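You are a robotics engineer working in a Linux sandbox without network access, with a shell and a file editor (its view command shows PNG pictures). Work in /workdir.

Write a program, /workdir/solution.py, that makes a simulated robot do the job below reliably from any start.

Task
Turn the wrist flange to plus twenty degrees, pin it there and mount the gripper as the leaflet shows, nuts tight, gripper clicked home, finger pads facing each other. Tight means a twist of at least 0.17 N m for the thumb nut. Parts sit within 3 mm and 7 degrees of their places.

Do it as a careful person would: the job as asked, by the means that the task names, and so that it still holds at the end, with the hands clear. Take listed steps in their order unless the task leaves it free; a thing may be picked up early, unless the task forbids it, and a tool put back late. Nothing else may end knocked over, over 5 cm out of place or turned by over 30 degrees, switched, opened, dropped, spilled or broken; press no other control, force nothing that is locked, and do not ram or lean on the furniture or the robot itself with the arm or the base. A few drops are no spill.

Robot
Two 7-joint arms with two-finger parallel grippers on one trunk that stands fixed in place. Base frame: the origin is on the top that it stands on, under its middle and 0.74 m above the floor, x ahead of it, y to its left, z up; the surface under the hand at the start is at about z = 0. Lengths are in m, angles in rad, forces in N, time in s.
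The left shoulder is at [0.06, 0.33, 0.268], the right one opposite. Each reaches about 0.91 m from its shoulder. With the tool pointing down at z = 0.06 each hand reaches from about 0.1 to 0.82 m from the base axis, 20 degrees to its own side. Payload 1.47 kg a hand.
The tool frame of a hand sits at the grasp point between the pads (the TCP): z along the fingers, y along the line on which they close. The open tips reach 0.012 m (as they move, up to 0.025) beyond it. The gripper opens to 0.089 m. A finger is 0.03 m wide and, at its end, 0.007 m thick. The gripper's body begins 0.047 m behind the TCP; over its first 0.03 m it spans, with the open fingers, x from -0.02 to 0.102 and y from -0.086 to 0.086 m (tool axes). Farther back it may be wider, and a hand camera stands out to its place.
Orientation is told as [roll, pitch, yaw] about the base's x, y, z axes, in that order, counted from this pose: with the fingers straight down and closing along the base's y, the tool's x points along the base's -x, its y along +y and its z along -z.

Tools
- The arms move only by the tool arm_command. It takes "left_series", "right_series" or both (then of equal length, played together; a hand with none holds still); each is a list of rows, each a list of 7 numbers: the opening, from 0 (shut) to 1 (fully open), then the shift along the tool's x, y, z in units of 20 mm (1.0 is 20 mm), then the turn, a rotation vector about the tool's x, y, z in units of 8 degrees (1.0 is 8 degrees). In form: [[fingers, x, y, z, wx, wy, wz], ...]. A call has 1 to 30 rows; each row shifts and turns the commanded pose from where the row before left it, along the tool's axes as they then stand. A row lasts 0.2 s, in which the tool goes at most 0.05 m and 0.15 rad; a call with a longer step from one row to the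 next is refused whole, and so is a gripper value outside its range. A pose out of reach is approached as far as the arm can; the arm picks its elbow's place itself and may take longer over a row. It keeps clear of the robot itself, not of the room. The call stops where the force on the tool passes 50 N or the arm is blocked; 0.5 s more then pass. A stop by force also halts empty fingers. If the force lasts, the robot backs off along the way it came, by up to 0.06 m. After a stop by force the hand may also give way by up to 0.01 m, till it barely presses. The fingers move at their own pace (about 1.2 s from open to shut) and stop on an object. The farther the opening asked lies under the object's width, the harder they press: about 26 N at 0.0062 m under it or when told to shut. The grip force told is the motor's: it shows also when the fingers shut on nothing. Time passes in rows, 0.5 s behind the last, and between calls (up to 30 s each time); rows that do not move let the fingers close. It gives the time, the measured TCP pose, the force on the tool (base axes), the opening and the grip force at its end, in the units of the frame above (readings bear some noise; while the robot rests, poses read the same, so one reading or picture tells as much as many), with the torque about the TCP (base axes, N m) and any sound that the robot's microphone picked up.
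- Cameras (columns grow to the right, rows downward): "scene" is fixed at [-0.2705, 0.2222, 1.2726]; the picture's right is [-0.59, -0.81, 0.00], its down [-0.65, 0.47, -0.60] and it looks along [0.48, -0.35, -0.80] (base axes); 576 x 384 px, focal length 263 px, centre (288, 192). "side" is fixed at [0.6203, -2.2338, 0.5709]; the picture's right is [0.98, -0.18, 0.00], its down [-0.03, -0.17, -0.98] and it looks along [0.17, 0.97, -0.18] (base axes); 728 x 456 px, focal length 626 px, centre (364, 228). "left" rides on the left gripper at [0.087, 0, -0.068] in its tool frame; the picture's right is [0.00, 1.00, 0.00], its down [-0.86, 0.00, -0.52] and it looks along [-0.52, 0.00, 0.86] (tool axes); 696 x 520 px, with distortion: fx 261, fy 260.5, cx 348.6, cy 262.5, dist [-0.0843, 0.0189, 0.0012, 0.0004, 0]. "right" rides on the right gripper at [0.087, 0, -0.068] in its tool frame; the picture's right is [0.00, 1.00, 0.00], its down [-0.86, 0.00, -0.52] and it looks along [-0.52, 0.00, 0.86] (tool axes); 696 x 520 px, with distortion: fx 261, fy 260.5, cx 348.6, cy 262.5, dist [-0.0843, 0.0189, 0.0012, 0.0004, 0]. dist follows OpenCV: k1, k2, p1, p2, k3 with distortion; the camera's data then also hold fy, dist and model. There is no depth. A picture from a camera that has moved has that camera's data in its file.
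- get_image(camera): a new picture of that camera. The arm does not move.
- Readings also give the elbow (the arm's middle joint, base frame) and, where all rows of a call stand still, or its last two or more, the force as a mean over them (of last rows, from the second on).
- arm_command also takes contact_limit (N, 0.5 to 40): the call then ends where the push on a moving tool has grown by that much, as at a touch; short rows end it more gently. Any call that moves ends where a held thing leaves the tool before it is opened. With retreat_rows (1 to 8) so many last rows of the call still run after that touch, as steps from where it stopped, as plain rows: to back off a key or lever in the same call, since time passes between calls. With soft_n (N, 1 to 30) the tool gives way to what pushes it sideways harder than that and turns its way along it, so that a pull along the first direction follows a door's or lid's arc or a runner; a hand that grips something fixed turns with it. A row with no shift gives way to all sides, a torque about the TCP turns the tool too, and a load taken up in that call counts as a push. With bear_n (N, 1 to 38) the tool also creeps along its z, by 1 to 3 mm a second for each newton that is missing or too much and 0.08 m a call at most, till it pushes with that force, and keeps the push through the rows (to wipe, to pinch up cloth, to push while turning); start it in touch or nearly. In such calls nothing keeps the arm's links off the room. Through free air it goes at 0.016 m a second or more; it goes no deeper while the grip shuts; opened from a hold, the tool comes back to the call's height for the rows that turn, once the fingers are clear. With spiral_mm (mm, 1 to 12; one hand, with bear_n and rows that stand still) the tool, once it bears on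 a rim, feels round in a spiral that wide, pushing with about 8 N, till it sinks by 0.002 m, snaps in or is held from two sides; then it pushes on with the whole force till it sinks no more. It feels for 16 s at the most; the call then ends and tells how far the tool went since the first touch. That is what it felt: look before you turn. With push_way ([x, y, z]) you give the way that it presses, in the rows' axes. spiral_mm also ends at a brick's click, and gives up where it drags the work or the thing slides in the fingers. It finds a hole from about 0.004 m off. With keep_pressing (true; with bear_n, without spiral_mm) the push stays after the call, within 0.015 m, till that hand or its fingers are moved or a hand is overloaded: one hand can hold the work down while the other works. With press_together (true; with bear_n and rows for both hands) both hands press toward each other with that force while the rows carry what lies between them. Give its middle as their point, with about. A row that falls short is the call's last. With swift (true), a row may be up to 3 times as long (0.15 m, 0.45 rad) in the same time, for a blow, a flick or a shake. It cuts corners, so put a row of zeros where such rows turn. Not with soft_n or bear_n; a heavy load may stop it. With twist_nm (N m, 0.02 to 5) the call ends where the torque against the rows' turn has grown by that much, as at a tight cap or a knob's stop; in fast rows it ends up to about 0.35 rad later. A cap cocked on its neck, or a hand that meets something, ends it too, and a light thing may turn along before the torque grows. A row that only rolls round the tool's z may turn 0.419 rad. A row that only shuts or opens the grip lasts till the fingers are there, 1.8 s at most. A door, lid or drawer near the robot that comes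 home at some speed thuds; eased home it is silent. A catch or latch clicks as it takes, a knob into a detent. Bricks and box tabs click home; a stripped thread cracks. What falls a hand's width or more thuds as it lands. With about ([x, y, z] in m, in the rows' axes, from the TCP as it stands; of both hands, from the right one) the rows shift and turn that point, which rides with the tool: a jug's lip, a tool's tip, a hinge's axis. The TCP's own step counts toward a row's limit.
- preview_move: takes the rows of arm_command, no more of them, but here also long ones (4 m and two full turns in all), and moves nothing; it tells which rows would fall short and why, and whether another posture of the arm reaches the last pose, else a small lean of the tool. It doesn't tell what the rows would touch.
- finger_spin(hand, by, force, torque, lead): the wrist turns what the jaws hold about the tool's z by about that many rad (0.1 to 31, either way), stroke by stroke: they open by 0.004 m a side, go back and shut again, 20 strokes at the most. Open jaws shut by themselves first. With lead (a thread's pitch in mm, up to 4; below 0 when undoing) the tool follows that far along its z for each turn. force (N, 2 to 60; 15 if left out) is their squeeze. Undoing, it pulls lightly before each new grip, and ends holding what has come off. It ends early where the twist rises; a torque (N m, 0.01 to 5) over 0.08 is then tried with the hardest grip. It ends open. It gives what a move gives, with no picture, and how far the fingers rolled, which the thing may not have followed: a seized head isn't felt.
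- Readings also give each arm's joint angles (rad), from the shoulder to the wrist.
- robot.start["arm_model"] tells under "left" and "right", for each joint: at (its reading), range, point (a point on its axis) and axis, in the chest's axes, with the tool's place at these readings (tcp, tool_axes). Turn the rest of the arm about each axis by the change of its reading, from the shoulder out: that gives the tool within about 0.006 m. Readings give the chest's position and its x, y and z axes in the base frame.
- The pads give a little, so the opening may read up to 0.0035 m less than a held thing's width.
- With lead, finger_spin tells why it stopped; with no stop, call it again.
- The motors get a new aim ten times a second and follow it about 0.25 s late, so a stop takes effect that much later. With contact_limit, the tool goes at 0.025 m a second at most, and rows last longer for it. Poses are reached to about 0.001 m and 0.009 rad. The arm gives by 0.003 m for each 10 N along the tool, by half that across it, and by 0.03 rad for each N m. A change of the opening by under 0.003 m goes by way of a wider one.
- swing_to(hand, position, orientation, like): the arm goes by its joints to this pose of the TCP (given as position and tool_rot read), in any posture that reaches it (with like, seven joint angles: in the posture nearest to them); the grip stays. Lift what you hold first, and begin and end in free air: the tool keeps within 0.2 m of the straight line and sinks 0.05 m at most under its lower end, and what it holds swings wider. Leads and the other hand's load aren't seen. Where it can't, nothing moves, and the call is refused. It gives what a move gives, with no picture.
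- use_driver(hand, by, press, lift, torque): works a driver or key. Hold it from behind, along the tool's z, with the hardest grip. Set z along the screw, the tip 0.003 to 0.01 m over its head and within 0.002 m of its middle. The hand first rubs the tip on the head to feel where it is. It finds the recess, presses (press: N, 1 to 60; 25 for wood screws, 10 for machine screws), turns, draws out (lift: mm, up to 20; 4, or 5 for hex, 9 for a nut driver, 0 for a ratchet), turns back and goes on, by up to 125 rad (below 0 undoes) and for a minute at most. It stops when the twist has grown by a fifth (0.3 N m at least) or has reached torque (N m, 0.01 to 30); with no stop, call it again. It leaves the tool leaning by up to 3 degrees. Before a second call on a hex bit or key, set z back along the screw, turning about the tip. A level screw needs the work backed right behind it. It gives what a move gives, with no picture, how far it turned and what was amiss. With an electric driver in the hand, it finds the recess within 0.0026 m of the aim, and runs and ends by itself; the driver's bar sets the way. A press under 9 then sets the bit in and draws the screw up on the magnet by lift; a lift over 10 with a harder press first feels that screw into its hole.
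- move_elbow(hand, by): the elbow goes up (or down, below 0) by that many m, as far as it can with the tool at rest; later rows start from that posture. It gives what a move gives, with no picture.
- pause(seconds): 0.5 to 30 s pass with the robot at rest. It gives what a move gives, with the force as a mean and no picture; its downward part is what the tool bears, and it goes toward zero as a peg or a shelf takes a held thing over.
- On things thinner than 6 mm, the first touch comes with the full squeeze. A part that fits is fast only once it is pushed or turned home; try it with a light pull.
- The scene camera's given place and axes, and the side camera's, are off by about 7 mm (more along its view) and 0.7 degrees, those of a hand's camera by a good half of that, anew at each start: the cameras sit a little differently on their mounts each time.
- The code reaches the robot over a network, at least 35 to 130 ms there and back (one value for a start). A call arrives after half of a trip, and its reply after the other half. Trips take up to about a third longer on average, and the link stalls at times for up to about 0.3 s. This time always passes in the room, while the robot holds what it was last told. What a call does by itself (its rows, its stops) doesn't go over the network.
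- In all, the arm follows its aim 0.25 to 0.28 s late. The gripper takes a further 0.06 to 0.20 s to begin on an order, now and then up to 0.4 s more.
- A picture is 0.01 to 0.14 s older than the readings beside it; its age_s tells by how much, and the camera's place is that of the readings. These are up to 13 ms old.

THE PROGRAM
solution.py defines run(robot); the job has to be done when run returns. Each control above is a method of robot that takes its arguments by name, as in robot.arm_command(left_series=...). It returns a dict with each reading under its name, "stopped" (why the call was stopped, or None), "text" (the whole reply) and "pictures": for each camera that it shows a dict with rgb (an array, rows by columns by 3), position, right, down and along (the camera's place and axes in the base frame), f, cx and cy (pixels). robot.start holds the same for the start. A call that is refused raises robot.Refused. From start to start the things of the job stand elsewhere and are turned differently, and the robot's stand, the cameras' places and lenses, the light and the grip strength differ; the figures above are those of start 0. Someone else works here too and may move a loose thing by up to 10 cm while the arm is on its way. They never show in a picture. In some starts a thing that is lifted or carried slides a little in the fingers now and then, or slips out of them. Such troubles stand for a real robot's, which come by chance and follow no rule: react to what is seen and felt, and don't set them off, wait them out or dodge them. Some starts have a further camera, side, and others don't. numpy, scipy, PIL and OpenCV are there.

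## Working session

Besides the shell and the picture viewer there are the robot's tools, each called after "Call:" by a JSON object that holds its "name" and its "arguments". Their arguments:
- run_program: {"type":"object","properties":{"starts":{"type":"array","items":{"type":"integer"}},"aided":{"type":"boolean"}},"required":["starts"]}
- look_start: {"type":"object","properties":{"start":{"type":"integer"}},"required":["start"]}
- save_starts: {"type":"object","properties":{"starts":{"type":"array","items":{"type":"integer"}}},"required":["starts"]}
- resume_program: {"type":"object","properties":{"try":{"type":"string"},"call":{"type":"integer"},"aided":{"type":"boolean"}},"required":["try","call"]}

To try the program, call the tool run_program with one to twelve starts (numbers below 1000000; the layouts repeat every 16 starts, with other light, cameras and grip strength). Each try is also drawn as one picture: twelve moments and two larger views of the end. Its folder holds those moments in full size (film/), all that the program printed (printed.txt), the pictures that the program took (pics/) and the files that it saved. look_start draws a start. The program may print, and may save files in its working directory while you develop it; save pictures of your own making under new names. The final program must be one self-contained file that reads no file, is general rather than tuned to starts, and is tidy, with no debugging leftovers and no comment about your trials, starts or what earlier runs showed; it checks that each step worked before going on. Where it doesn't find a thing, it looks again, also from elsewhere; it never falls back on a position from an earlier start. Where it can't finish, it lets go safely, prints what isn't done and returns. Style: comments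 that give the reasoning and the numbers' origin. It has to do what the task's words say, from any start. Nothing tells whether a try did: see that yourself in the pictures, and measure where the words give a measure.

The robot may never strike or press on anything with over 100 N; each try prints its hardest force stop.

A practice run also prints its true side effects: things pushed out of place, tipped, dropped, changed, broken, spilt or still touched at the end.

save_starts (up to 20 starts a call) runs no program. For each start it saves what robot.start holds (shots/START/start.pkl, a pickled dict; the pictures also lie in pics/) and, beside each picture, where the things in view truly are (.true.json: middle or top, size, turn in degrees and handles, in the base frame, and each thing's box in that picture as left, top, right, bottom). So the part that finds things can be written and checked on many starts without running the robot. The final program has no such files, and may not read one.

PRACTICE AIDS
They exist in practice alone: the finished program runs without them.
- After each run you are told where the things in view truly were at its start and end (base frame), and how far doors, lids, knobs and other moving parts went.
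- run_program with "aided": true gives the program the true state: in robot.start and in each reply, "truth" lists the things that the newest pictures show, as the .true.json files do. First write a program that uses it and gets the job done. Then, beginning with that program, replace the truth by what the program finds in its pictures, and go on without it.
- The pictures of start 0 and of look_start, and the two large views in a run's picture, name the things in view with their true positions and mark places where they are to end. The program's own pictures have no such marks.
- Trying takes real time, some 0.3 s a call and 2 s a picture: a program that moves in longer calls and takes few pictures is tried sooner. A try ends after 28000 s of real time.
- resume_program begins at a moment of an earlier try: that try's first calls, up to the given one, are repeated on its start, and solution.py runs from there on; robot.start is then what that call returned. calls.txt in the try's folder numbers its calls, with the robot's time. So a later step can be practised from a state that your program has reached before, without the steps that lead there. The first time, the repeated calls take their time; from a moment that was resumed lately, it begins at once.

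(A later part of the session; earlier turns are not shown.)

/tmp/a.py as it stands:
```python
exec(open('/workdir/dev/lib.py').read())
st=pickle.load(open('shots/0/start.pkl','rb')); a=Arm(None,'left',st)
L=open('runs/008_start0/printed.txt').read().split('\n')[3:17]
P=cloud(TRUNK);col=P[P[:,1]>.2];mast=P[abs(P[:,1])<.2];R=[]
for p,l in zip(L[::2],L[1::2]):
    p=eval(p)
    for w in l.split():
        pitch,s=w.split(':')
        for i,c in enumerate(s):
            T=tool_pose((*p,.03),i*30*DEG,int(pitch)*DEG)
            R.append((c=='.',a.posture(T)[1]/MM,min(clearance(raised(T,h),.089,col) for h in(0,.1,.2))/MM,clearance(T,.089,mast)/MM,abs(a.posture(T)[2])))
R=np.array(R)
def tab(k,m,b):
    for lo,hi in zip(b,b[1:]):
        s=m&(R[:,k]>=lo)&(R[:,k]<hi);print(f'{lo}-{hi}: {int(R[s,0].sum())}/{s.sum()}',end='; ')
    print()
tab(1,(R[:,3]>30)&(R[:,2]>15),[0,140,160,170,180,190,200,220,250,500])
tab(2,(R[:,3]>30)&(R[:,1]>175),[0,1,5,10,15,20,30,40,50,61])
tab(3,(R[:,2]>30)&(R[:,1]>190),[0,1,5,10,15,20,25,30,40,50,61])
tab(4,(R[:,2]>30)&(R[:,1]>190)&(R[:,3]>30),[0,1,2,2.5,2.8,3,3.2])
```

```bash
cd /workdir && ls && cat mk.sh && cat dev/resume.py && cat dev/probe.py && cat /tmp/replay.py && wc -l src/*
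```

```text
dev
mk.sh
pics
runs
shots
solution.py
src
src_v1
start0
v
#!/bin/bash
cd /workdir
if [ $# = 0 ]; then cat src/*.py | grep -v '^\s*log(' > solution.py
else cat src/*.py $(for a in "$@"; do echo dev/$a.py; done) > solution.py; fi
python3 -c "import runpy;runpy.run_path('solution.py')" && date
def _rebuild(robot,run,mounted):
    j=Job(robot); b=j.bench
    ds=pickle.load(open(f'/workdir/runs/{run}/views.pk','rb'))[:18]
    keep=Arm.follow,Arm.straighten,Arm.look
    def fol(s,path,*a,**k): s.aim=path[-1]; return True
    def look(s):
        d=ds.pop(0); return View(dict(d['cam'],rgb=cv2.imdecode(d['png'],1)[:,:,::-1].copy()),s.mount,d['tool'],d['opening'])
    Arm.follow,Arm.straighten,Arm.look=fol,lambda s:None,look
    b.get_bearings(); Arm.follow,Arm.straighten,Arm.look=keep
    for a in b.arms: a.aim=a.tool
    b.angle=TARGET_ANGLE
    for k in list(SEATS)[:mounted]:
        for t,seat in zip(b.loose(k),SEATS[k]): t.seat=seat; t.pose=b.flange()@seat
    return j
def _run(robot):
    t=robot.start['time']
    if t<200:
        j=_rebuild(robot,'023_start60',0); b=j.bench; b.things.remove(b.loose(PIN)[0])
        print(j.attempt(j.mount,PIN))
    elif t<820:
        j=_rebuild(robot,'023_start55',6); b=j.bench; b.heard.append('snap')
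        th=[t for t in b.things if t.seat is SEATS[FINGER][1]][0]; th.seat=None
        try: print(j.inspect(b.arms[0],th))
        except Setback as e: print(e)
        j.clear_hand(); print(j.attempt(j.mount,FINGER))
    else:
        j=_rebuild(robot,'023_start67',4); b=j.bench
        th=[t for t in b.things if t.seat is SEATS[NUT][0]][0]; a=b.arms[0]; a.unwind()
        print(j.spin_nut(Plan(th,a,None,b.flange(a)@pose(yaw=-.5*DEG)@th.seat,th.seat),1))
exec(open('/workdir/dev/lib.py').read())
cv2.setNumThreads(1)
class R:
    Refused=Exception
    start=pickle.load(open('/workdir/shots/0/start.pkl','rb'))
def fol(s,path,*a,**k): s.aim=path[-1]; return True
Arm.follow=fol; Arm.straighten=lambda s:None
for run in sys.argv[1:]:
    ds=pickle.load(open(f'/workdir/runs/{run}/views.pk','rb'))[:18]; tr=ds[-1]['truth']
    def look(s):
        d=ds.pop(0); return View(dict(d['cam'],rgb=cv2.imdecode(d['png'],1)[:,:,::-1].copy()),s.mount,d['tool'],d['opening'])
    Arm.look=look; LOG.clear(); b=Bench(R); t0=time.time()
    try: b.get_bearings()
    except Setback as e: print(e)
    err=[min(norm((t.pose[:3,3]-u['centre'])[:2]) for u in tr[t.kind.name])/MM for t in b.things] if tr else [0]
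    print(run,'missing',[k.name for k in b.missing()],'maxerr %.1f'%max(err),'%.0fs'%(time.time()-t0),[np.round(l[1:],2) for l in LOG if l[0]=='stand'],[round(l[2],2) for l in LOG if l[0]=='  candidate' and l[1]=='wrist flange'],flush=True)
    19 src/00_head.py
   212 src/10_geometry.py
   250 src/20_models.py
   168 src/30_view.py
   229 src/40_find.py
   210 src/50_arm.py
   318 src/60_bench.py
   274 src/70_plan.py
   353 src/80_job.py
     5 src/90_run.py
  2038 total
```

```bash
cd /workdir && cat src/00_head.py src/10_geometry.py src/20_models.py
```

```text
"""Turn the wrist flange to +20 degrees, pin it there and mount the air gripper on it.

The steps follow the leaflet: flange, index pin, dowel, adapter plate, two thumb nuts, gripper,
two fingers with their pads inward.

Seeing    Only the hand cameras are used, since the fixed ones show a part as a few pixels. Each
          thing has a model of its shape and colours, which is searched for in several pictures
          and then fitted to their edges. The cameras sit a few millimetres off their stated
          places, more than the parts' play, so they are first calibrated on the flange's stand.
Gripping  For each part, the grips of both arms are ranked by how much room they leave, where the
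          part lies and where it has to go. The best one that the robot's preview confirms is used.
Checking  A part is looked at just before it is gripped, felt into its seat, and measured there in
          new pictures. After a setback, such as a part that was moved or has slipped out, the hand
          is cleared, the part is looked for anew and the step is repeated.

Lengths are in m and angles in rad unless a number is multiplied by MM or DEG, or a comment says
otherwise. Poses are 4 x 4 matrices in the base frame.
"""

import functools
import itertools
import math
import operator
import re
from dataclasses import dataclass

import cv2
import numpy as np
from scipy import ndimage
from scipy.spatial.transform import Rotation

MM = 1e-3
DEG = math.pi / 180
first = operator.itemgetter(0)


# --------------------------------------------------------------------------------------------
# Poses and shapes
# --------------------------------------------------------------------------------------------

def pose(x=0.0, y=0.0, z=0.0, yaw=0.0):
    c, s = math.cos(yaw), math.sin(yaw)
    return np.array([[c, -s, 0, x], [s, c, 0, y], [0, 0, 1, z], [0, 0, 0, 1.0]])


def motion(shift=(0, 0, 0), turn=(0, 0, 0)):
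    """The pose made of a shift and a rotation vector."""
    T = np.eye(4)
    T[:3, :3] = cv2.Rodrigues(np.array(turn, float))[0]
    T[:3, 3] = shift
    return T


def inverse(T):
    out = np.eye(4)
    out[:3, :3] = T[:3, :3].T
    out[:3, 3] = -T[:3, :3].T @ T[:3, 3]
    return out


def apply(T, points):
    return np.asarray(points, float) @ T[:3, :3].T + T[:3, 3]


def raised(T, height):
    return pose(z=height) @ T


def about(point, T):
    """The motion T, made about that point instead of the origin."""
    return pose(*point) @ T @ pose(*-point)


def yaw_of(T):
    return math.atan2(T[1, 0] - T[0, 1], T[0, 0] + T[1, 1])


def turn_between(A, B):
    """The rotation vector, in A's axes, that turns A into B."""
    return Rotation.from_matrix(A[:3, :3].T @ B[:3, :3]).as_rotvec()


def separation(A, B):
    """How far two poses are apart, a turn counting by what it moves a point 10 cm away."""
    return norm(A[:3, 3] - B[:3, 3]) + 0.1 * norm((A - B)[:3, :3].ravel()) / math.sqrt(2)


def wrap(angle, period=2 * math.pi):
    return (angle + period / 2) % period - period / 2


def norm(v):
    return np.sqrt(np.einsum("...i,...i", v, v))


def unit(v):
    return v / np.maximum(norm(v), 1e-12)[..., None]


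def ramp(value, low, high):
    """A soft threshold: 0 at low, 1 at high."""
    return np.clip((value - low) / (high - low), 0, 1)


def circle(radius, z, x=0.0, y=0.0):
    """A level ring of corners, anticlockwise; given in mm, returned in m."""
    a = np.linspace(0, 2 * math.pi, int(np.clip(radius * 3, 16, 72)), endpoint=False)
    return np.c_[x + radius * np.cos(a), y + radius * np.sin(a), np.full(len(a), z)] * MM


def oblong(half_x, half_y, z, x=0.0, y=0.0, corner=0.0):
    """A level rectangle, anticlockwise, its corners rounded on request; mm in, m out."""
    ring = []
    for quarter, (sx, sy) in enumerate([(1, 1), (-1, 1), (-1, -1), (1, -1)]):
        for a in (quarter + np.linspace(0, 1, 6 if corner else 1)) * math.pi / 2:
            ring.append([x + sx * (half_x - corner) + corner * math.cos(a),
                         y + sy * (half_y - corner) + corner * math.sin(a), z])
    return np.array(ring) * MM


OUTLINE, STEP, DARK_LINE, BRIGHT_LINE = range(4)    # what an edge of a shape looks like


class Shape:
    """Convex solids with lines drawn on them, kept as sample points on edges and faces."""

    def __init__(self, spacing=1.5):
        self.spacing = spacing * MM         # of the points on edges; those on faces lie twice as far apart
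        self.solids = []                    # face normals, face offsets, middle and radius of each
        self.corners = np.zeros((0, 3))
        self.edges = np.zeros((0, 13))      # point, direction, both faces' normals, look
        self.skin = np.zeros((0, 6))        # point, normal
        self.paint = np.zeros(0, str)       # the colour at each point of the skin

    def line(self, a, b, left=(0, 0, 1), right=(0, 0, 1), look=STEP):
        count = max(1, round(norm(b - a) / self.spacing))
        points = a + np.outer((np.arange(count) + 0.5) / count, b - a)
        rest = np.tile(np.r_[unit(b - a), left, right, look], (count, 1))
        self.edges = np.r_[self.edges, np.c_[points, rest]]
        return self

    def mark(self, ring, look=STEP):
        """A closed line on a level face: the rim of a hole, or a print."""
        for a, b in zip(ring, np.roll(ring, -1, 0)):
            self.line(a, b, look=look)
        return self

    def bore(self, radius, z0, z1, x=0.0, y=0.0):
        """The two rims of a hole that goes right through."""
        ring = circle(radius, z0, x, y)
        for a, b in zip(ring, np.roll(ring, -1, 0)):
            self.line(a, b, (0, 0, -1), (0, 0, -1))
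        return self.mark(circle(radius, z1, x, y))

    def solid(self, lower, upper, colour, lines=True):
        """The solid between two rings. Of a round one's upright edges only the outline shows."""
        next_lower, next_upper = np.roll(lower, -1, 0), np.roll(upper, -1, 0)
        sides = unit(np.cross(next_lower - lower, upper - lower))
        up = np.array([0, 0, 1.0])
        corners = np.r_[lower, upper]
        self.solids.append((np.r_[sides, [up, -up]], np.r_[(sides * lower).sum(1), upper[0, 2], -lower[0, 2]],
                            corners.mean(0), norm(corners - corners.mean(0)).max()))
        self.corners = np.r_[self.corners, corners]
        skin = []
        for i, side in enumerate(sides):
            if lines:
                self.line(lower[i], next_lower[i], side, -up)
                self.line(upper[i], next_upper[i], side, up)
                sharp = side @ sides[i - 1] < math.cos(32 * DEG)
                self.line(lower[i], upper[i], side, sides[i - 1], STEP if sharp else OUTLINE)
            for u in self._fractions(next_lower[i] - lower[i]):
                a, b = lower[i] + u * (next_lower[i] - lower[i]), upper[i] + u * (next_upper[i] - upper[i])
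                skin += [np.r_[a + v * (b - a), side] for v in self._fractions(b - a)]
        for ring, normal in ((upper, up), (lower, -up)):
            low, size = ring.min(0), np.ptp(ring, axis=0)
            grid = [low + size * (u, v, 0) for u in self._fractions(size[:1]) for v in self._fractions(size[1:2])]
            skin += [np.r_[p, normal] for p in grid if (sides @ p < (sides * lower).sum(1)).all()]
        self.skin = np.r_[self.skin, skin]
        self.paint = np.r_[self.paint, [colour] * len(skin)]
        return self

    def box(self, half_x, half_y, z0, z1, colour, x=0.0, y=0.0, corner=0.0, lines=True):
        return self.solid(oblong(half_x, half_y, z0, x, y, corner),
                          oblong(half_x, half_y, z1, x, y, corner), colour, lines)

    def rod(self, radius, z0, z1, colour, x=0.0, y=0.0, lines=True):
        return self.solid(circle(radius, z0, x, y), circle(radius, z1, x, y), colour, lines)

    def _fractions(self, span):
        count = max(1, round(norm(span) / (2 * self.spacing)))
        return (np.arange(count) + 0.5) / count

    def contains(self, points, margin=0.0):
        return np.any([(points @ normals.T < offsets + margin).all(-1) for normals, offsets, *_ in self.solids], 0)

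    def mismatch(self, A, B):
        """How far the shape at pose A lies off itself at pose B; turns that look the same do not count."""
        return norm(apply(A, self.corners)[:, None] - apply(B, self.corners)).min(1).max()

    def hides(self, points, eye, margin=0.0):
        """Which points the solids, grown by the margin, hide from the eye (shape's own axes)."""
        hidden = np.zeros(len(points), bool)
        rays = unit(points - eye)
        start = points - 0.3 * MM * rays                    # off the face that a point lies on
        for normals, offsets, middle, radius in self.solids:
            close = norm(middle - eye) ** 2 - (rays @ (middle - eye)) ** 2 < (radius + 2 * margin) ** 2
            if close.any():
                # The line of sight cuts a convex solid if it is inside all its faces at once.
                near = start[close] @ normals.T - (offsets + margin - 0.02 * MM)
                far = normals @ eye - (offsets + margin - 0.02 * MM)
                with np.errstate(divide="ignore", invalid="ignore"):
                    crossing = near / (near - far)
                enter = np.where(near > 0, np.where(far > 0, 2, crossing), 0).max(1)
                leave = np.where((near <= 0) & (far > 0), crossing, 1).min(1)
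                hidden[close] |= enter < leave
        return hidden

    def edges_seen_from(self, eye):
        e = self.edges
        left = ((eye - e[:, :3]) * e[:, 6:9]).sum(1) > 0
        right = ((eye - e[:, :3]) * e[:, 9:12]).sum(1) > 0
        e = e[np.where(e[:, 12] == OUTLINE, left != right, left | right)]
        e = e[~self.hides(e[:, :3], eye)]
        return e[:, :3], e[:, 3:6], e[:, 12]

    def skin_seen_from(self, eye):
        facing = (unit(eye - self.skin[:, :3]) * self.skin[:, 3:]).sum(1)
        keep = facing > 0.15
        keep[keep] = ~self.hides(self.skin[keep, :3], eye)
        return self.skin[keep, :3], self.paint[keep], facing[keep]


# --------------------------------------------------------------------------------------------
# The things of the job. All measures are in mm, taken from close pictures of the things; each
# shape stands on z = 0.
# --------------------------------------------------------------------------------------------

def dial_ring(z):
    """The dial's outline: a sector of radius 82 over +-54 degrees, closed round the hub."""
    outer, inner = np.linspace(126, 234, 13) * DEG, np.linspace(-76, 76, 13) * DEG
    x = np.r_[82 * np.cos(outer), 44 * np.cos(inner)]
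    y = np.r_[82 * np.sin(outer), 44 * np.sin(inner)]
    return np.c_[x, y, np.full(len(x), z)] * MM


def stand_shape():
    """What stays put of the flange's stand. The dial's zero lies toward -x."""
    shape = Shape(2.5).box(58, 72, 0, 8, "steel").box(38, 52, 8, 85, "steel", lines=False)
    shape.solid(dial_ring(85), dial_ring(95), "black", lines=False)
    for a, b in zip(dial_ring(95)[:12], dial_ring(95)[1:13]):
        shape.line(a, b)
    for angle in range(-45, 50, 5):
        x, y = -math.cos(angle * DEG), -math.sin(angle * DEG)
        for radius in (66.5, 67.5):
            ends = np.array([[r * x, r * y, 95] for r in (radius, radius + 1)]) * MM
            shape.line(*ends, look=BRIGHT_LINE)
        if angle % 20 == 0:
            shape.mark(circle(3.8, 95, 56 * x, 56 * y))
    return shape


def flange_shape():
    """The disc that turns, with its studs, the dowel's hole and the orange tab toward -x."""
    shape = Shape(2).rod(44, 95, 110, "steel", lines=False).mark(circle(44, 110))
    shape.mark(circle(39, 110), DARK_LINE).mark(circle(5, 110, 14))
    shape.box(11.25, 9, 96, 109.5, "orange", x=-53.25).mark(circle(3.4, 109.5, -56))
    return shape.rod(2.5, 110, 134, "steel", y=33).rod(2.5, 110, 134, "steel", y=-33)


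def plate_shape():
    shape = Shape().box(45, 24, 0, 12, "blue", corner=11).bore(4.35, 0, 12, y=14)
    for side in (1, -1):
        shape.bore(3.45, 0, 12, x=side * 33).rod(2.3, 12, 21, "shiny", x=side * 11)
    return shape


def nut_shape():
    return Shape(1).rod(8, 0, 7, "brass").rod(12.1, 7, 19, "brass").bore(2.8, 0, 19)


def block_shape():
    return Shape(2).box(40, 20, 0, 30, "black").mark(circle(4, 30, 20)).mark(circle(4, 30, -20))


def gripper_shape():
    shape = Shape(2).box(19, 27, 0, 12, "black").box(19, 27, 12, 40, "orange").box(12, 27, 40, 43.5, "black")
    for side in (1, -1):
        shape.box(10, 8, 43.5, 50, "shiny", y=side * 17).box(4, 3, 50, 59.5, "shiny", y=side * 17)
    return shape


def finger_shape():
    """A wedge with its black pad toward +y."""
    bend = 18.5
    shape = Shape(1.2).box(9, 8, 0, bend, "steel").solid(oblong(9, 8, bend), oblong(9, 3, 48.5, y=5), "steel")
    _, y, z = shape.edges[:, :3].T / MM
    shape.edges = shape.edges[(abs(z - bend) > 0.1) | (y < -7.9)]       # only its back has an edge there
    return shape.box(7.75, 1, 29, 46.5, "black", y=9)


def trunk_shape():
    """The robot's camera mast (foot, overhanging plate, pole), and its two columns with their
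    cables, in the base frame."""
    shape = Shape(4).rod(48, 0, 85, "robot").box(86, 26, 85, 110, "robot", x=-15)
    shape.solid(circle(18, 110, -8), circle(18, 600, -115), "robot")
    for side in (1, -1):
        shape.rod(64, 0, 330, "robot", 60, side * 330).box(50, 45, 0, 60, "robot", -30, side * 350)
    return shape


STAND, FLANGE, TRUNK = stand_shape(), flange_shape(), trunk_shape()
# The stand with the space under the dial filled in: a hand clear of this can also leave upward.
STAND_HULL = Shape(2.5).box(58, 72, 0, 8, "steel").box(38, 52, 8, 85, "steel")
STAND_HULL.solid(dial_ring(0), dial_ring(95), "black")
# The leaflet's easel; the middle of its lower front edge is the origin, its face leans toward +x.
EASEL = Shape(6).solid(oblong(97, 210, 0, x=97), oblong(2, 210, 265, x=151), "paper")


@dataclass(frozen=True)
class Hold:
    """Two opposite faces of a part that the pads can press on (mm, in the part's axes)."""
    yaw: float          # at zero the fingers close along y
    width: float
    floor: float        # the tips stay above this height, clear of what the part sits in
    top: float
    reach: float = 0    # of the faces, to either side of the middle; zero if they are round
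    true: bool = True   # whether the part sits square enough between them to be mounted
    ends: bool = False  # the two end faces of a round part; floor and top then count from its axis

    @property
    def face(self):
        """Points midway between the two faces, about 1 mm apart, in the axes of the frames below."""
        x, z = np.meshgrid(np.arange(-self.reach, self.reach + 1), np.arange(self.floor, self.top + 0.1))
        return np.c_[x.ravel(), 0 * x.ravel(), z.ravel()] * MM

    def frames(self, round_steps):
        """The frames, in the part's axes, along whose y the fingers may close."""
        if self.ends:
            return [motion((0, 0, self.width / 2 * MM), (side * 90 * DEG, 0, 0)) for side in (1, -1)]
        count = 2 if self.reach else round_steps
        return [pose(yaw=self.yaw + 2 * math.pi * i / count) for i in range(count)]


def end_hold(length, radius):
    return Hold(0, length, -radius, radius, radius, true=False, ends=True)


@dataclass(frozen=True, eq=False)
class Kind:
    """A sort of thing: how it looks, how it can be held, how it goes in and how it can lie."""
    name: str
    shape: Shape
    symmetry: int           # in how many turns about z it looks the same; 0 if it is round
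    key: tuple              # the colour that gives it away, and a point (mm) within that colour
    holds: tuple = ()
    entry: float = 0.0      # how far above its seat it first meets its mate
    thread: float = 0.0     # how far above its seat it rests before it is screwed down
    falls: tuple = ()       # the other ways in which it can lie, as turns about x and y in degrees
    reversible: bool = False
    topple: float = 105 * DEG   # tipped by this much from upside down, it does not fall back

    @property
    def key_point(self):
        return np.array(self.key[1:]) * MM

    @property
    def middle(self):
        return (self.shape.corners.min(0) + self.shape.corners.max(0)) / 2

    @property
    def rests(self):
        """Its poses at rest on z = 0, the upright one first."""
        turned = [motion(turn=np.array([x, y, 0]) * DEG) for x, y in self.falls]
        return [np.eye(4)] + [raised(T, -apply(T, self.shape.corners)[:, 2].min()) for T in turned]

    def yaw_spread(self, T):
        """How far a fit may turn it about the vertical; a round thing on its end shows no turn."""
        return 10 * DEG if self.symmetry or abs(T[2, 2]) < 0.999 else 1e-5

    @property
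    def turns(self):
        """The turns about z after which it looks the same; of a round one, every 15 degrees."""
        count = self.symmetry or 24
        return [pose(yaw=2 * math.pi * i / count) for i in range(count)]

    @property
    def flips(self):
        """As it is and, if either end may go in first, end over end."""
        return [about(self.middle, motion(turn=(0, math.pi * i, 0))) for i in range(1 + self.reversible)]


PIN = Kind("index pin", Shape(1).rod(2.8, 0, 24, "shiny").rod(8, 24, 46.7, "red"), 0, ("red", 0, 0, 35),
           holds=(Hold(0, 16.4, 30, 46), end_hold(46.7, 2)), entry=24.5 * MM, falls=((0, 90),))
DOWEL = Kind("dowel", Shape(0.8).rod(4, 0, 21.7, "shiny"), 0, ("shiny", 0, 0, 11),
             holds=(Hold(0, 8, 13, 21), end_hold(21.7, 3)), entry=11 * MM, falls=((0, 90),), reversible=True)
PLATE = Kind("adapter plate", plate_shape(), 1, ("blue", 0, 0, 9),
             holds=(Hold(0, 48, 2, 12, 34), Hold(90 * DEG, 26.6, 13.5, 21, 1, true=False)),     # its sides, its pins
             entry=24 * MM, falls=((157.5, 0), (-157.5, 0), (0, 90), (0, -90)))
NUT = Kind("thumb nut", nut_shape(), 0, ("brass", 0, 0, 15),
           holds=(Hold(0, 24.5, 9, 19), end_hold(19, 6)), entry=12 * MM, thread=6 * MM,
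           falls=((0, 180), (0, 90), (0, 60)), topple=75 * DEG)
GRIPPER = Kind("air gripper", gripper_shape(), 2, ("orange", 0, 0, 28),
               holds=(Hold(0, 54, 17, 40, 19), Hold(90 * DEG, 38, 23, 40, 27)), entry=19 * MM,
               falls=((0, 90), (90, 0)))
FINGER = Kind("gripper finger", finger_shape(), 1, ("steel", 0, 0, 13),
              holds=(Hold(90 * DEG, 18, 12, 44, 6), Hold(0, 17, 2, 26, 9, true=False)), entry=10 * MM,
              falls=((0, 90), (0, -90), (-86, 0), (108.4, 0)))
BLOCK = Kind("pin block", block_shape(), 2, ("black", 0, 0, 20))
DISC = Kind("wrist flange", FLANGE, 1, ("orange", -53, 0, 105))

TARGET_ANGLE = 20 * DEG
DIAL = np.arange(-45, 46, 2.5) * DEG        # angles over the dial's range, two for each of its strokes
# Where each part ends, in the turned flange's axes, in the leaflet's order and as it draws them.
SEATS = {
    PIN: [pose(-56 * MM, 0, 85 * MM)],
    DOWEL: [pose(14 * MM, 0, 99 * MM)],
    PLATE: [pose(0, 0, 109.2 * MM, -90 * DEG)],                                   # its third hole on the dowel
    NUT: [pose(0, side * 33 * MM, 121.2 * MM) for side in (1, -1)],
    GRIPPER: [pose(0, 0, 121.2 * MM, 90 * DEG)],                                  # across, between the nuts
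    FINGER: [pose(side * 17 * MM, 0, 171.2 * MM, side * 90 * DEG) for side in (1, -1)],   # pads inward
}


def finger_tip(opening):
    """How far the tips reach beyond the TCP. Each finger swings on a 55 mm link, which gives
    the stated 12 mm when open and 25 mm when nearly shut."""
    return math.sqrt(0.055 ** 2 - (opening / 2 - 0.009) ** 2) - 0.030


def hand_outline(opening):
    """What a hand hides from its own camera (tool axes): body, pads, their ribs, knuckles."""
    tip, half = finger_tip(opening) / MM, opening / 2 / MM
    shape = Shape(20).box(37, 60, -140, -78, "robot", lines=False)
    for side in (1, -1):
        shape.box(15, 3.5, tip - 42, tip - 1.5, "robot", y=side * (half + 3.5), lines=False)
        shape.box(7.5, 4, tip - 60, tip - 12, "robot", y=side * (half + 10), lines=False)
        shape.box(16, 22, -90, tip - 40, "robot", y=side * (half + 23), lines=False)
    return shape


@functools.cache
def hand_boxes(opening):
    """Boxes round the hand (tool axes), as rows of low and high x, |y| and z. They were measured
    in pictures that one hand took of the other."""
    tip, half = finger_tip(opening) / MM, opening / 2 / MM
    swing = 31 * DEG + math.asin((half - 9) / 55)
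    knuckle_y, knuckle_z = 35 + 55 * math.sin(swing), -91 + 55 * math.cos(swing)
    return MM * np.array([
        [-15, 15, half, half + 7, tip - 42, tip],                       # pads
        [-8, 8, half + 7, half + 14, tip - 45, tip - 8],                # their ribs
        [-14, 14, half, half + 19, -76, tip - 39],                      # inner links
        [-7, 7, half + 4, (half + 18 + knuckle_y) / 2, -76, tip - 46],  # outer links
        [-7, 7, 25, knuckle_y, -90, knuckle_z + 12],                    # knuckles
        [-21, 28, 0, 40, -80, -47], [-16, 22, 0, 52, -80, -47],         # palm
        [-38, 38, 0, 30, -200, -80], [-28, 28, 0, 53, -200, -80],       # body
        [-56, -33, 0, 18, -120, -77],                                   # its plug
        [30, 90, 0, 7, -130, -85], [71, 109, 0, 15, -98, -61],          # the camera and its boom
        [-50, 50, 0, 50, -300, -200]])                                  # wrist


def clearance(tool, opening, points):
    """The least distance from a hand at that pose to any of the points, up to 5 cm."""
    x, y, z = apply(inverse(tool), points).T
    near = (abs(x - 0.025) < 0.135) & (abs(y) < 0.14) & (z < 0.075)
    boxes, squares = hand_boxes(opening).astype(np.float32), 0
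    for axis, at in enumerate(np.float32([x[near], abs(y[near]), z[near]])):
        squares += (at - np.clip(at, boxes[:, 2 * axis, None], boxes[:, 2 * axis + 1, None])) ** 2
    return math.sqrt(squares.min(initial=0.05 ** 2))


def lowest(tool, boxes):
    """The height of the lowest corner of those boxes of the hand."""
    x, y, z, height = tool[2]
    return height + ((x * boxes[:, :2]).min(1) - abs(y) * boxes[:, 3] + (z * boxes[:, 4:]).min(1)).min()


@functools.cache
def cloud(shape):
    """Points all over a shape, thinned out to one in each small cube; those on edges come first."""
    points = np.r_[shape.edges[shape.edges[:, 12] != OUTLINE, :3], shape.skin[:, :3]]
    return points[np.unique(np.round(points / max(3 * MM, 1.5 * shape.spacing)), axis=0, return_index=True)[1]]
```

```bash
cd /workdir && cat src/50_arm.py src/70_plan.py
```

```text
# --------------------------------------------------------------------------------------------
# One arm
# --------------------------------------------------------------------------------------------

FULL_OPENING = 0.089
DOWN = np.diag([-1.0, 1.0, -1.0, 1.0])      # the tool with the fingers straight down, yaw 0
WRIST = (0, 0, -0.25)                       # the wrist joint in the tool's axes, from the arm model
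SHOULDERS = {"left": np.array([0.06, 0.33]), "right": np.array([0.06, -0.33])}
TRAVEL_HEIGHT = 0.30                        # a held part then passes over the finished work (0.22 m)


class Setback(Exception):
    """A step did not work out this time."""


def tool_pose(position, yaw):
    """The tool pointing straight down."""
    return pose(*position, yaw) @ DOWN


def aloft(T, height=TRAVEL_HEIGHT):
    return raised(T, max(0.0, height - T[2, 3]))


def steps(path, stride, turn):
    """The poses along a path of waypoints, at most that far and that angle apart."""
    poses = path[:1]
    for here, goal in itertools.pairwise(path):
        shift, rotation = goal[:3, 3] - here[:3, 3], turn_between(here, goal)
        count = max(1, math.ceil(norm(shift) / stride), math.ceil(norm(rotation) / turn))
        poses += [motion(shift * share) @ here @ motion(turn=rotation * share)
                  for share in np.arange(1, count + 1) / count]
    return poses


class Arm:
    """Moves one arm along waypoints in the base frame, and keeps its newest readings."""

    def __init__(self, robot, side, heard):
        self.robot, self.side, self.state = robot, side, robot.start
        self.sign = 1 if side == "left" else -1
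        self.shoulder = SHOULDERS[side]
        self.mount = Mount()
        self.heard = heard                  # all sounds so far, a list that both arms add to
        self.load = None                    # the plan by which it holds a part
        self.way_back = []                  # waypoints to pass before it may rise, while it is under something
        self.aim = self.tool                # the commanded pose, which the rows build on
        self.fingers = min(1.0, self.opening / FULL_OPENING)

    @property
    def tool(self):
        turn = Rotation.from_euler("xyz", self.state[f"{self.side}_tool_rot"]).as_rotvec()
        return motion(self.state[f"{self.side}_position"], turn) @ DOWN

    @property
    def opening(self):
        return self.state[f"{self.side}_gripper_width"]

    @property
    def force(self):
        return np.array(self.state[f"{self.side}_force"])

    @property
    def joints(self):
        return np.array(self.state[f"{self.side}_joint angles"])

    def look(self):
        picture = self.robot.get_image(camera=self.side)["pictures"][self.side]
        return View(picture, self.mount, self.tool, self.opening)

    def posture(self, T):
        """The wrist's bearing and distance from the shoulder, and the hand's twist. The twist is
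        about the last joint's angle: zero with the camera outermost, at its stop near a half turn."""
        out = apply(T, WRIST)[:2] - self.shoulder
        bearing = math.atan2(out[1], out[0])
        return np.array([bearing, norm(out), wrap(yaw_of(T @ DOWN) + math.pi - bearing)])

    def over(self, position, twist):
        """The tool pointing down at that position, with that twist."""
        return tool_pose(position, self.posture(tool_pose(position, 0))[0] + math.pi + twist)

    def arc(self, start, end):
        """Waypoints that lead the wrist round the shoulder, and the twist not across its stop."""
        before, after = self.posture(start), self.posture(end)
        leans = [turn_between(tool_pose((0, 0, 0), yaw_of(T @ DOWN)), T) for T in (start, end)]
        count = math.ceil(max(*abs(after - before)[[0, 2]] / (0.5, 1.5), norm(leans[1] - leans[0]) / 0.6) + 1e-9)
        path = []
        for share in np.arange(1, count) / count:
            bearing, distance, twist = before + share * (after - before)
            T = tool_pose((0, 0, start[2, 3] + share * (end[2, 3] - start[2, 3])), twist + bearing - math.pi)
            T = T @ motion(turn=leans[0] + share * (leans[1] - leans[0]))
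            T[:2, 3] = self.shoulder + apply(pose(yaw=bearing), (distance, 0, 0))[:2] - apply(T, WRIST)[:2]
            path.append(T)
        return path + [end]

    def route(self, start, end):
        """Straight up, across over everything, straight down."""
        return [aloft(start), *self.arc(aloft(start), aloft(end)), end]

    def series(self, poses):
        """The rows that lead through the poses, in arm_command's units of 20 mm and 8 degrees."""
        rows = [[self.fingers, *((inverse(A) @ B)[:3, 3] / 0.02).tolist(), *(turn_between(A, B) / (8 * DEG)).tolist()]
                for A, B in itertools.pairwise(poses)]
        return {f"{self.side}_series": rows}

    def reaches(self, path):
        """Whether the robot's preview finds all of the path in reach."""
        try:
            reply = self.robot.preview_move(**self.series(steps([self.aim, *path], 4.0, 4.0)))
        except self.robot.Refused:
            log("preview refused")
            return False
        log("preview", reply["text"][:160])
        return "fall short" not in reply["text"]

    def call(self, control, **arguments):
        self.state = control(**arguments)
        self.heard += re.findall(r"\w+", " ".join(re.findall(r"heard: (.*)", self.state["text"])))
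        return self.state

    def follow(self, path, stride=0.04, turn=0.14, **options):
        """Run through the waypoints. False if the arm was stopped or fell short. The rows stay
        under the robot's limits of 0.05 m and 0.15 rad a row and 30 rows a call."""
        poses = steps([self.aim, *path], stride, turn)
        for begin in range(0, len(poses) - 1, 30):
            piece = poses[begin:begin + 31]
            reply = self.call(self.robot.arm_command, **self.series(piece), **options)
            if reply["stopped"] or "out of reach" in reply["text"]:
                # After a touch the aim stays on the path, as far along as the tool got.
                tool = self.tool
                got = min(steps(piece, stride / 20, turn / 20), key=lambda T: separation(T, tool))
                self.aim = got if separation(got, tool) < 4 * MM else tool
                return False
            self.aim = piece[-1]
        return True

    def move(self, path, **options):
        if not self.follow(path, **options):
            raise Setback(f"the {self.side} arm did not get through ({self.state['stopped'] or 'out of reach'})")

    def travel(self, target):
        self.move(self.route(self.aim, target))

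    def approach(self, target):
        """Go to a pose close by, making good on the way most of the 1 mm that the arm is off its
        aim. Not all of it, since the readings bear some noise."""
        off_aim = (inverse(self.aim) @ self.tool)[:3, 3], turn_between(self.aim, self.tool)
        self.aim = self.aim @ motion(0.7 * off_aim[0], 0.7 * off_aim[1])
        self.move([target], stride=0.01)

    def push(self, depth, force, stride=1.5 * MM):
        """Go down (or up, below zero) by that much at most. True if that force was met on the way."""
        return not self.follow([raised(self.aim, -depth)], stride=stride, contact_limit=force)

    def feel_in(self, force):
        """Let the robot feel for the hole under the held part and push it in. True if it went in."""
        down = (-self.aim[2, :3]).tolist()
        reply = self.call(self.robot.arm_command, **self.series([self.aim] * 4),
                          bear_n=force, spiral_mm=4, push_way=down)
        self.aim = motion((self.tool - self.aim)[:3, 3]) @ self.aim
        return "it sank" in reply["text"]

    def relax(self):
        """Take the strain out of the arm, which gives 0.3 mm a newton along the tool, half that across."""
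        for _ in range(2):
            if norm(self.force) > 4:
                self.follow([self.aim @ motion(self.force @ self.aim[:3, :3] * (0.15, 0.15, 0.3) * MM)])

    def set_opening(self, width):
        self.fingers = float(np.clip(width / FULL_OPENING, 0, 1))
        self.follow([self.aim])

    def rise(self):
        """Go straight up to the travel height. Where the robot's own body bars that, edge upward
        toward the open space ahead of the shoulder."""
        self.follow(self.way_back, stride=0.015)
        self.way_back = []
        for aside in (0, 0.02, 0.04, 0.06):
            if self.aim[2, 3] > TRAVEL_HEIGHT - MM or self.follow([aloft(self.aim)]):
                return
            outward = unit(self.shoulder + (0.35, 0) - self.aim[:2, 3])
            self.follow([pose(*aside * outward, 0.02) @ self.aim], stride=0.005, contact_limit=5)

    def unwind(self):
        """Rise and turn the hand away from its stop, where its pose does not tell which way it is wound."""
        self.rise()
        self.move([self.aim @ motion(turn=(0, 0, 0.2 * self.sign * self.joints[-1]))])

    def straighten(self):
        """Rise, and untwist the upper arm if it has wound up: its first and third joints can turn
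        against each other with the tool at rest, till one of them is at its stop."""
        self.rise()
        if abs(self.joints[2]) > 1.2:
            self.follow([aloft(self.aim, TRAVEL_HEIGHT + 0.06)])      # a swing may sink by 0.05 m
            bearing, _, twist = self.posture(self.aim)
            like = [-self.sign * bearing, -0.3, 0, 2.1, 0, 1.3, self.sign * twist]     # in one plane, elbow up
            log("straighten", self.side, self.joints)
            self.call(self.robot.swing_to, hand=self.side, position=self.aim[:3, 3].tolist(),
                      orientation=Rotation.from_matrix((self.aim @ DOWN)[:3, :3]).as_euler("xyz").tolist(),
                      like=[float(angle) for angle in like])
            log("straightened", self.joints, (self.tool - self.aim)[:3, 3] / MM)

    def park(self):
        """Go out to its own side, where the arm leaves the other one the whole table."""
        rest = self.over(apply(pose(*self.shoulder, TRAVEL_HEIGHT, self.sign * 58 * DEG), (0.44, 0, 0)), 0)
        if separation(self.aim, rest) > 0.07:
            self.straighten()
            self.travel(rest)


# --------------------------------------------------------------------------------------------
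# Choosing a grip
# --------------------------------------------------------------------------------------------

FINGER_GAP = 6 * MM         # between an open pad and the part
LIFT = 65 * MM              # lifted by this much, a part is above all the loose ones


@dataclass(eq=False)
class Grip:
    """One way of holding a part."""
    tool: np.ndarray        # the tool's pose in the part's axes
    width: float            # of the part between the pads
    opening: float          # of the fingers as they come and go
    cost: float
    square: bool            # whether the part's pose in the fingers is sure enough to stand it up,
    true: bool              # and to mount it


@dataclass(eq=False)
class Plan:
    """Which arm takes a part, how, and where to."""
    thing: Thing
    arm: Arm
    grip: Grip
    end: np.ndarray         # the part's pose at the end
    seat: np.ndarray        # that place on the flange; None if it is on the table
    slant: tuple = (0, 0)   # how far the hand goes along x and y as it lifts the part, for each m up

    @property
    def pick(self):
        return self.thing.pose @ self.grip.tool

    @property
    def place(self):
        return self.end @ self.grip.tool

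    @property
    def above(self):
        return raised(self.place, self.thing.kind.entry + 0.03)

    def lifted(self, height):
        return lift(self.slant, height) @ self.pick


def lift(slant, height):
    return pose(slant[0] * height, slant[1] * height, height)


def pad_places(thing, hold, frame, lean, tolerant):
    """Yields (cost, tool, middle of the contact) for a hand that closes along the frame's y,
    leans about that line, and reaches as far down as it may, at several places along the part."""
    face, pads = apply(frame, hold.face), hand_boxes(hold.width * MM)[:1]
    line = frame[:3, 1]
    down = unit(line * line[2] - (0, 0, 1))
    square = motion(face.mean(0))
    square[:3, :3] = np.c_[np.cross(line, down), line, down]
    floor = max(thing.level + 1.5 * MM, face[:, 2].mean() - 16 * MM)     # the pads are 42 mm long
    if min(frame[2, 2], abs(thing.pose[2, 2])) > 0.99:
        floor = thing.level + hold.floor * MM
    for slide in np.arange(-42, 43, 3) * MM:
        tool = square @ pose(slide) @ motion(turn=(0, lean, 0)) @ pose(z=-pads[0, 5])
        sink = min(lowest(tool, pads), lowest(tool, pads + np.array([0, 0, 1, 1, 0, 0]) * FINGER_GAP)) - floor
        tool = motion(down * sink / -down[2]) @ tool
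        local = apply(inverse(tool), face)
        # Only what lies 1.5 mm inside the pad's edges counts, for the errors in the part's place.
        contact = (abs(local[:, 0]) < 13.5 * MM) & (abs(local[:, 2] - pads[0, 4:].mean()) < 19.5 * MM)
        extent = norm(np.ptp(local[contact], axis=0)) if contact.any() else 0.0
        if extent > (2.5 if tolerant else 3.5) * MM:
            # A part turns between the pads if their contact is short, or far from under its weight.
            middle = face[contact].mean(0)
            lever = norm((middle - apply(thing.pose, thing.kind.middle))[:2])
            yield 8 * MM / extent + lever / (15 * MM) + abs(local[contact, 0].mean()) / (30 * MM), tool, middle


def grips(thing, tolerant):
    """Yields the grips of a part as it lies. With tolerant, there are also those that hold it
    off the pads' middle or askew, and the hand's angles go in finer steps."""
    kind, back, fine = thing.kind, inverse(thing.pose), 1 + tolerant
    on_end = abs(thing.pose[2, 2]) > 0.99
    skews = (0, 15, -15, 30, -30) if tolerant and (kind.symmetry or not on_end) else (0,)
    for hold, flip in itertools.product(kind.holds, kind.flips):
        # The fingers close about level: a round part offers such a line within half a step.
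        frames = [frame for frame in (thing.pose @ flip @ frame for frame in hold.frames(24 * fine))
                  if abs(frame[2, 1]) < (0.45 if hold.reach else 0.07)]
        half_length = min(15, hold.reach if on_end or hold.ends else kind.middle[2] / MM)
        for frame, lean in itertools.product(frames, np.linspace(-60, 60, 8 * fine + 1) * DEG):
            places = sorted(pad_places(thing, hold, frame, lean, tolerant), key=first)
            for (cost, tool, middle), skew in itertools.product(places if tolerant else places[:1], skews):
                span = (hold.width / math.cos(skew * DEG) + 2 * half_length * abs(math.tan(skew * DEG))) * MM
                foot_free = lowest(flip @ back @ tool, hand_boxes(span)[:1]) > 0
                square = foot_free and norm(apply(back, middle)[:2]) < 8 * MM and not skew
                yield Grip(back @ about(middle, pose(yaw=skew * DEG)) @ tool, hold.width * MM, span + 2 * FINGER_GAP,
                           cost + abs(skew) / 20 + (not hold.true), square, square and hold.true)


def on_table(kind, rest, grip, spot):
    """(cost, pose) of a part that is tilted like the given rest and brought to the spot, in twelve
    turns. Where the pads reach below it, it is let go a little above the table."""
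    heading = math.atan2(rest[1, 2], rest[0, 2])
    rest = pose(yaw=-heading) @ pose(*-apply(rest, kind.middle)[:2], -Thing(kind, rest).level) @ rest
    tips = min(lowest(rest @ grip.tool, hand_boxes(opening)) for opening in (grip.width, grip.opening))
    hover = max(0, 1.4 * MM - tips)
    if hover > (5 if rest[2, 2] > 0.99 else 10) * MM:       # from higher up, a standing part would topple
        return []
    return [(hover / MM, pose(*spot, hover, yaw * DEG) @ rest) for yaw in range(0, 360, 30)]


class Planner:
    """Chooses the arm, the grip and the place for a part."""

    def __init__(self, bench):
        self.bench = bench
        self.tried = []         # (arm, tool) of the grips so far; where one failed, others go first

    def choose(self, kind):
        """A plan that brings a loose part to a free seat. A part that is hemmed in or has fallen
        over may have to be stood on a free spot first, or at worst be laid there."""
        things = self.bench.loose(kind)
        if not things:
            raise Setback(f"the {kind.name} was not found")
        for tolerant, goals in ((False, [self.seats]), (True, [self.seats, self.stands, self.topples]),
                                (True, [self.layovers])):
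            options = []
            for thing in things:
                room, offered = Room(self.bench.blockers(thing)), list(grips(thing, tolerant))
                for arm in self.bench.arms:
                    options += self.options(thing, arm, room, offered, goals, MIN_CLEARANCE if tolerant else 4 * MM)
            plan = self.first_in_reach(options)
            if plan:
                return plan
        raise Setback(f"no grip of the {kind.name} is in reach")

    def picks(self, thing, arm, room, offered, berth):
        """Yields (cost, grip, slant) for the grips that the hand can get to with that berth. Where it
        cannot come straight down because of the dial, a leaning hand may still reach in under it."""
        stand, corners = self.bench.stand, apply(thing.pose, thing.kind.shape.corners)

        def covered(slant):
            return STAND_HULL.contains(apply(inverse(stand) @ lift(slant, LIFT), corners), 2 * MM).any()

        near = berth == MIN_CLEARANCE and norm((thing.pose - stand)[:2, 3]) < 0.15
        bare, free = room.bare, not covered((0, 0))
        for grip in offered:
            pick = thing.pose @ grip.tool
            cost = room.strain(arm, pick, grip.opening, berth) if free else math.inf
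            if cost < math.inf:
                yield grip.cost + cost, grip, (0, 0)
            elif near and (cost := bare.strain(arm, pick, grip.opening)) < math.inf:
                for share in (0.5, 1):      # of the hand's own lean
                    slant = share * pick[:2, 2] / pick[2, 2]
                    if not covered(slant) and all(
                            space.strain(arm, lift(slant, LIFT * part) @ pick, grip.opening) < math.inf
                            for space, part in ((room, 1), (bare, 2 / 3), (bare, 1 / 3))):
                        yield grip.cost + cost + 4, grip, slant
                        break

    def options(self, thing, arm, room, offered, goals, berth, count=30):
        """(cost, plan) for the handiest distinct grips that suit both the thing and one of the goals."""
        options = []
        for cost, grip, slant in sorted(self.picks(thing, arm, room, offered, berth), key=first):
            pick = thing.pose @ grip.tool
            if any(separation(pick, plan.pick) < 0.015 for _, plan in options if plan.grip.square or not grip.square):
                continue
            # The open hand has to clear the part itself, and the closing one must catch nothing else.
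            if min(clearance(grip.tool, grip.opening, cloud(thing.kind.shape)),
                   clearance(pick, grip.width, room.bare.things)) < MIN_CLEARANCE:
                continue
            end_cost, plan = self.best_end(thing, arm, room, grip, goals)
            if plan:
                plan.slant = slant
                repeats = sum(other is arm and separation(pick, T) < 0.03 for other, T in self.tried)
                options.append((cost + end_cost + 2 * repeats, plan))
            if len(options) == count:
                break
        return options

    @staticmethod
    def best_end(thing, arm, room, grip, goals):
        """(cost, plan) for the handiest end within the first of the goals that this grip allows.
        A goal lists ends as (cost, the part's pose, seat)."""
        for goal in goals:
            cost, end, seat = min([(math.inf, None, None)] + [
                (extra + room.strain(arm, end @ grip.tool, grip.opening), end, seat)
                for extra, end, seat in goal(thing, arm, room, grip)], key=first)
            if end is not None:
                return cost, Plan(thing, arm, grip, end, seat)
        return math.inf, None

    def seats(self, thing, arm, _, grip):
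        """The goal of a free seat on the flange, in every turn that looks the same."""
        kind, flange = thing.kind, self.bench.flange(arm)
        twins = [t.pose for t in self.bench.things if t.kind is kind and t is not thing]     # mounted or not
        return [(0, flange @ seat @ turn @ flip, seat) for seat in SEATS[kind]
                if grip.true and all(norm((flange @ seat - T)[:3, 3]) > 0.02 for T in twins)
                for turn, flip in itertools.product(kind.turns, kind.flips)]

    @staticmethod
    def stands(thing, arm, room, grip):
        """The goal of standing on a free spot. From its side, only a square grip stands a part up."""
        if not grip.square and thing.pose[2, 2] < 0.9:
            return []
        return [(4 + cost, T, None) for cost, T in on_table(thing.kind, UPRIGHT, grip, room.free_spot(arm))]

    @staticmethod
    def topples(thing, arm, room, grip):
        """The goal, for a part that is upside down, of being tipped so far that it falls over."""
        pick = thing.pose @ grip.tool
        lean = math.atan2(pick[2, 0], -pick[2, 2])
        rests = [DOWN @ motion(turn=(0, lean + way * thing.kind.topple, 0)) @ inverse(grip.tool)
                 for way in (1, -1) if thing.pose[2, 2] < -0.6]
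        return [(8 + cost, T, None) for rest in rests
                for cost, T in on_table(thing.kind, rest, grip, room.free_spot(arm))]

    def layovers(self, thing, arm, room, grip):
        """The goal of lying on a free spot as it does now, but turned to suit the next grip."""
        return [(cost + self.prospect(Thing(thing.kind, T), arm, room), T, None)
                for cost, T in on_table(thing.kind, thing.pose, grip, room.free_spot(arm))
                if separation(T, thing.pose) > 0.04 and room.strain(arm, T @ grip.tool, grip.opening) < math.inf]

    def prospect(self, thing, arm, room):
        """The cost of righting a part from the arm's free spot; it depends on where its head points."""
        key = arm, round(math.atan2(thing.pose[1, 2], thing.pose[0, 2]) / (30 * DEG)) % 12
        if key not in room.prospects:
            offered = [grip for grip in grips(thing, True) if grip.square]
            costs = sorted(cost for other in self.bench.arms for cost, _ in self.options(
                thing, other, room, offered, [self.seats, self.stands], 4 * MM, count=3))
            room.prospects[key] = np.mean((costs + [18] * 3)[:3])      # 18: dearer than any real plan
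        return room.prospects[key]

    def way_in(self, plan):
        """The hand's way to its grip. Near a column or the easel, a leaning hand has more room if
        it comes along its own axis than straight down."""
        low = plan.lifted(LIFT)
        slanting = low @ pose(z=-0.06 - 0.08 * norm(low[:2, 2]))
        points = Room(self.bench.blockers(plan.thing)).points
        high = max(aloft(low, slanting[2, 3]), slanting, key=lambda T: clearance(T, FULL_OPENING, points))
        return [high, low, plan.pick]

    def way_out(self, plan):
        """The way from the grip to above the place, no higher than it takes to pass everything by 2 cm."""
        arm, room = plan.arm, Room(self.bench.blockers(plan.thing))

        def clear(tool):
            local = apply(plan.grip.tool @ inverse(tool), room.points)
            return (not plan.thing.kind.shape.contains(local[norm(local) < 0.1], 0.02).any()
                    and room.strain(arm, tool, plan.grip.width, 0.02) < math.inf)

        high, low, _ = self.way_in(plan)
        for height in np.linspace(0.1, TRAVEL_HEIGHT, 11):
            across = [aloft(high, height), *arm.arc(aloft(high, height), aloft(plan.above, height))]
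            if all(map(clear, steps(across, 0.02, 0.2))):
                break
        return [low, high, *across, plan.above]

    def first_in_reach(self, options):
        """The cheapest plan that the robot's own preview confirms, or None."""
        options = sorted(options, key=first)
        for _ in range(30):
            if not options:
                break
            _, plan = options[0]
            arm, way = self.bench.use(plan.arm), self.way_in(plan)
            log("plan", plan.thing.kind.name, len(options), arm.side, options[0][0], "twist", arm.posture(plan.pick)[2], arm.posture(plan.place)[2], "lean", math.acos(-plan.pick[2, 2] * .999999) / DEG, math.acos(-plan.place[2, 2] * .999999) / DEG, "open", plan.grip.opening / MM, plan.grip.cost, plan.seat is not None, plan.slant)
            arm.fingers = plan.grip.opening / FULL_OPENING
            arm.straighten()
            if arm.reaches(arm.route(arm.aim, way[0]) + way[1:] + self.way_out(plan)):
                return plan
            # Plans much like this one would fall short as well.
            options = [(cost, other) for cost, other in options if other.arm is not arm
                       or max(separation(other.pick, plan.pick), separation(other.place, plan.place) / 4) > 0.03]
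        return None
```

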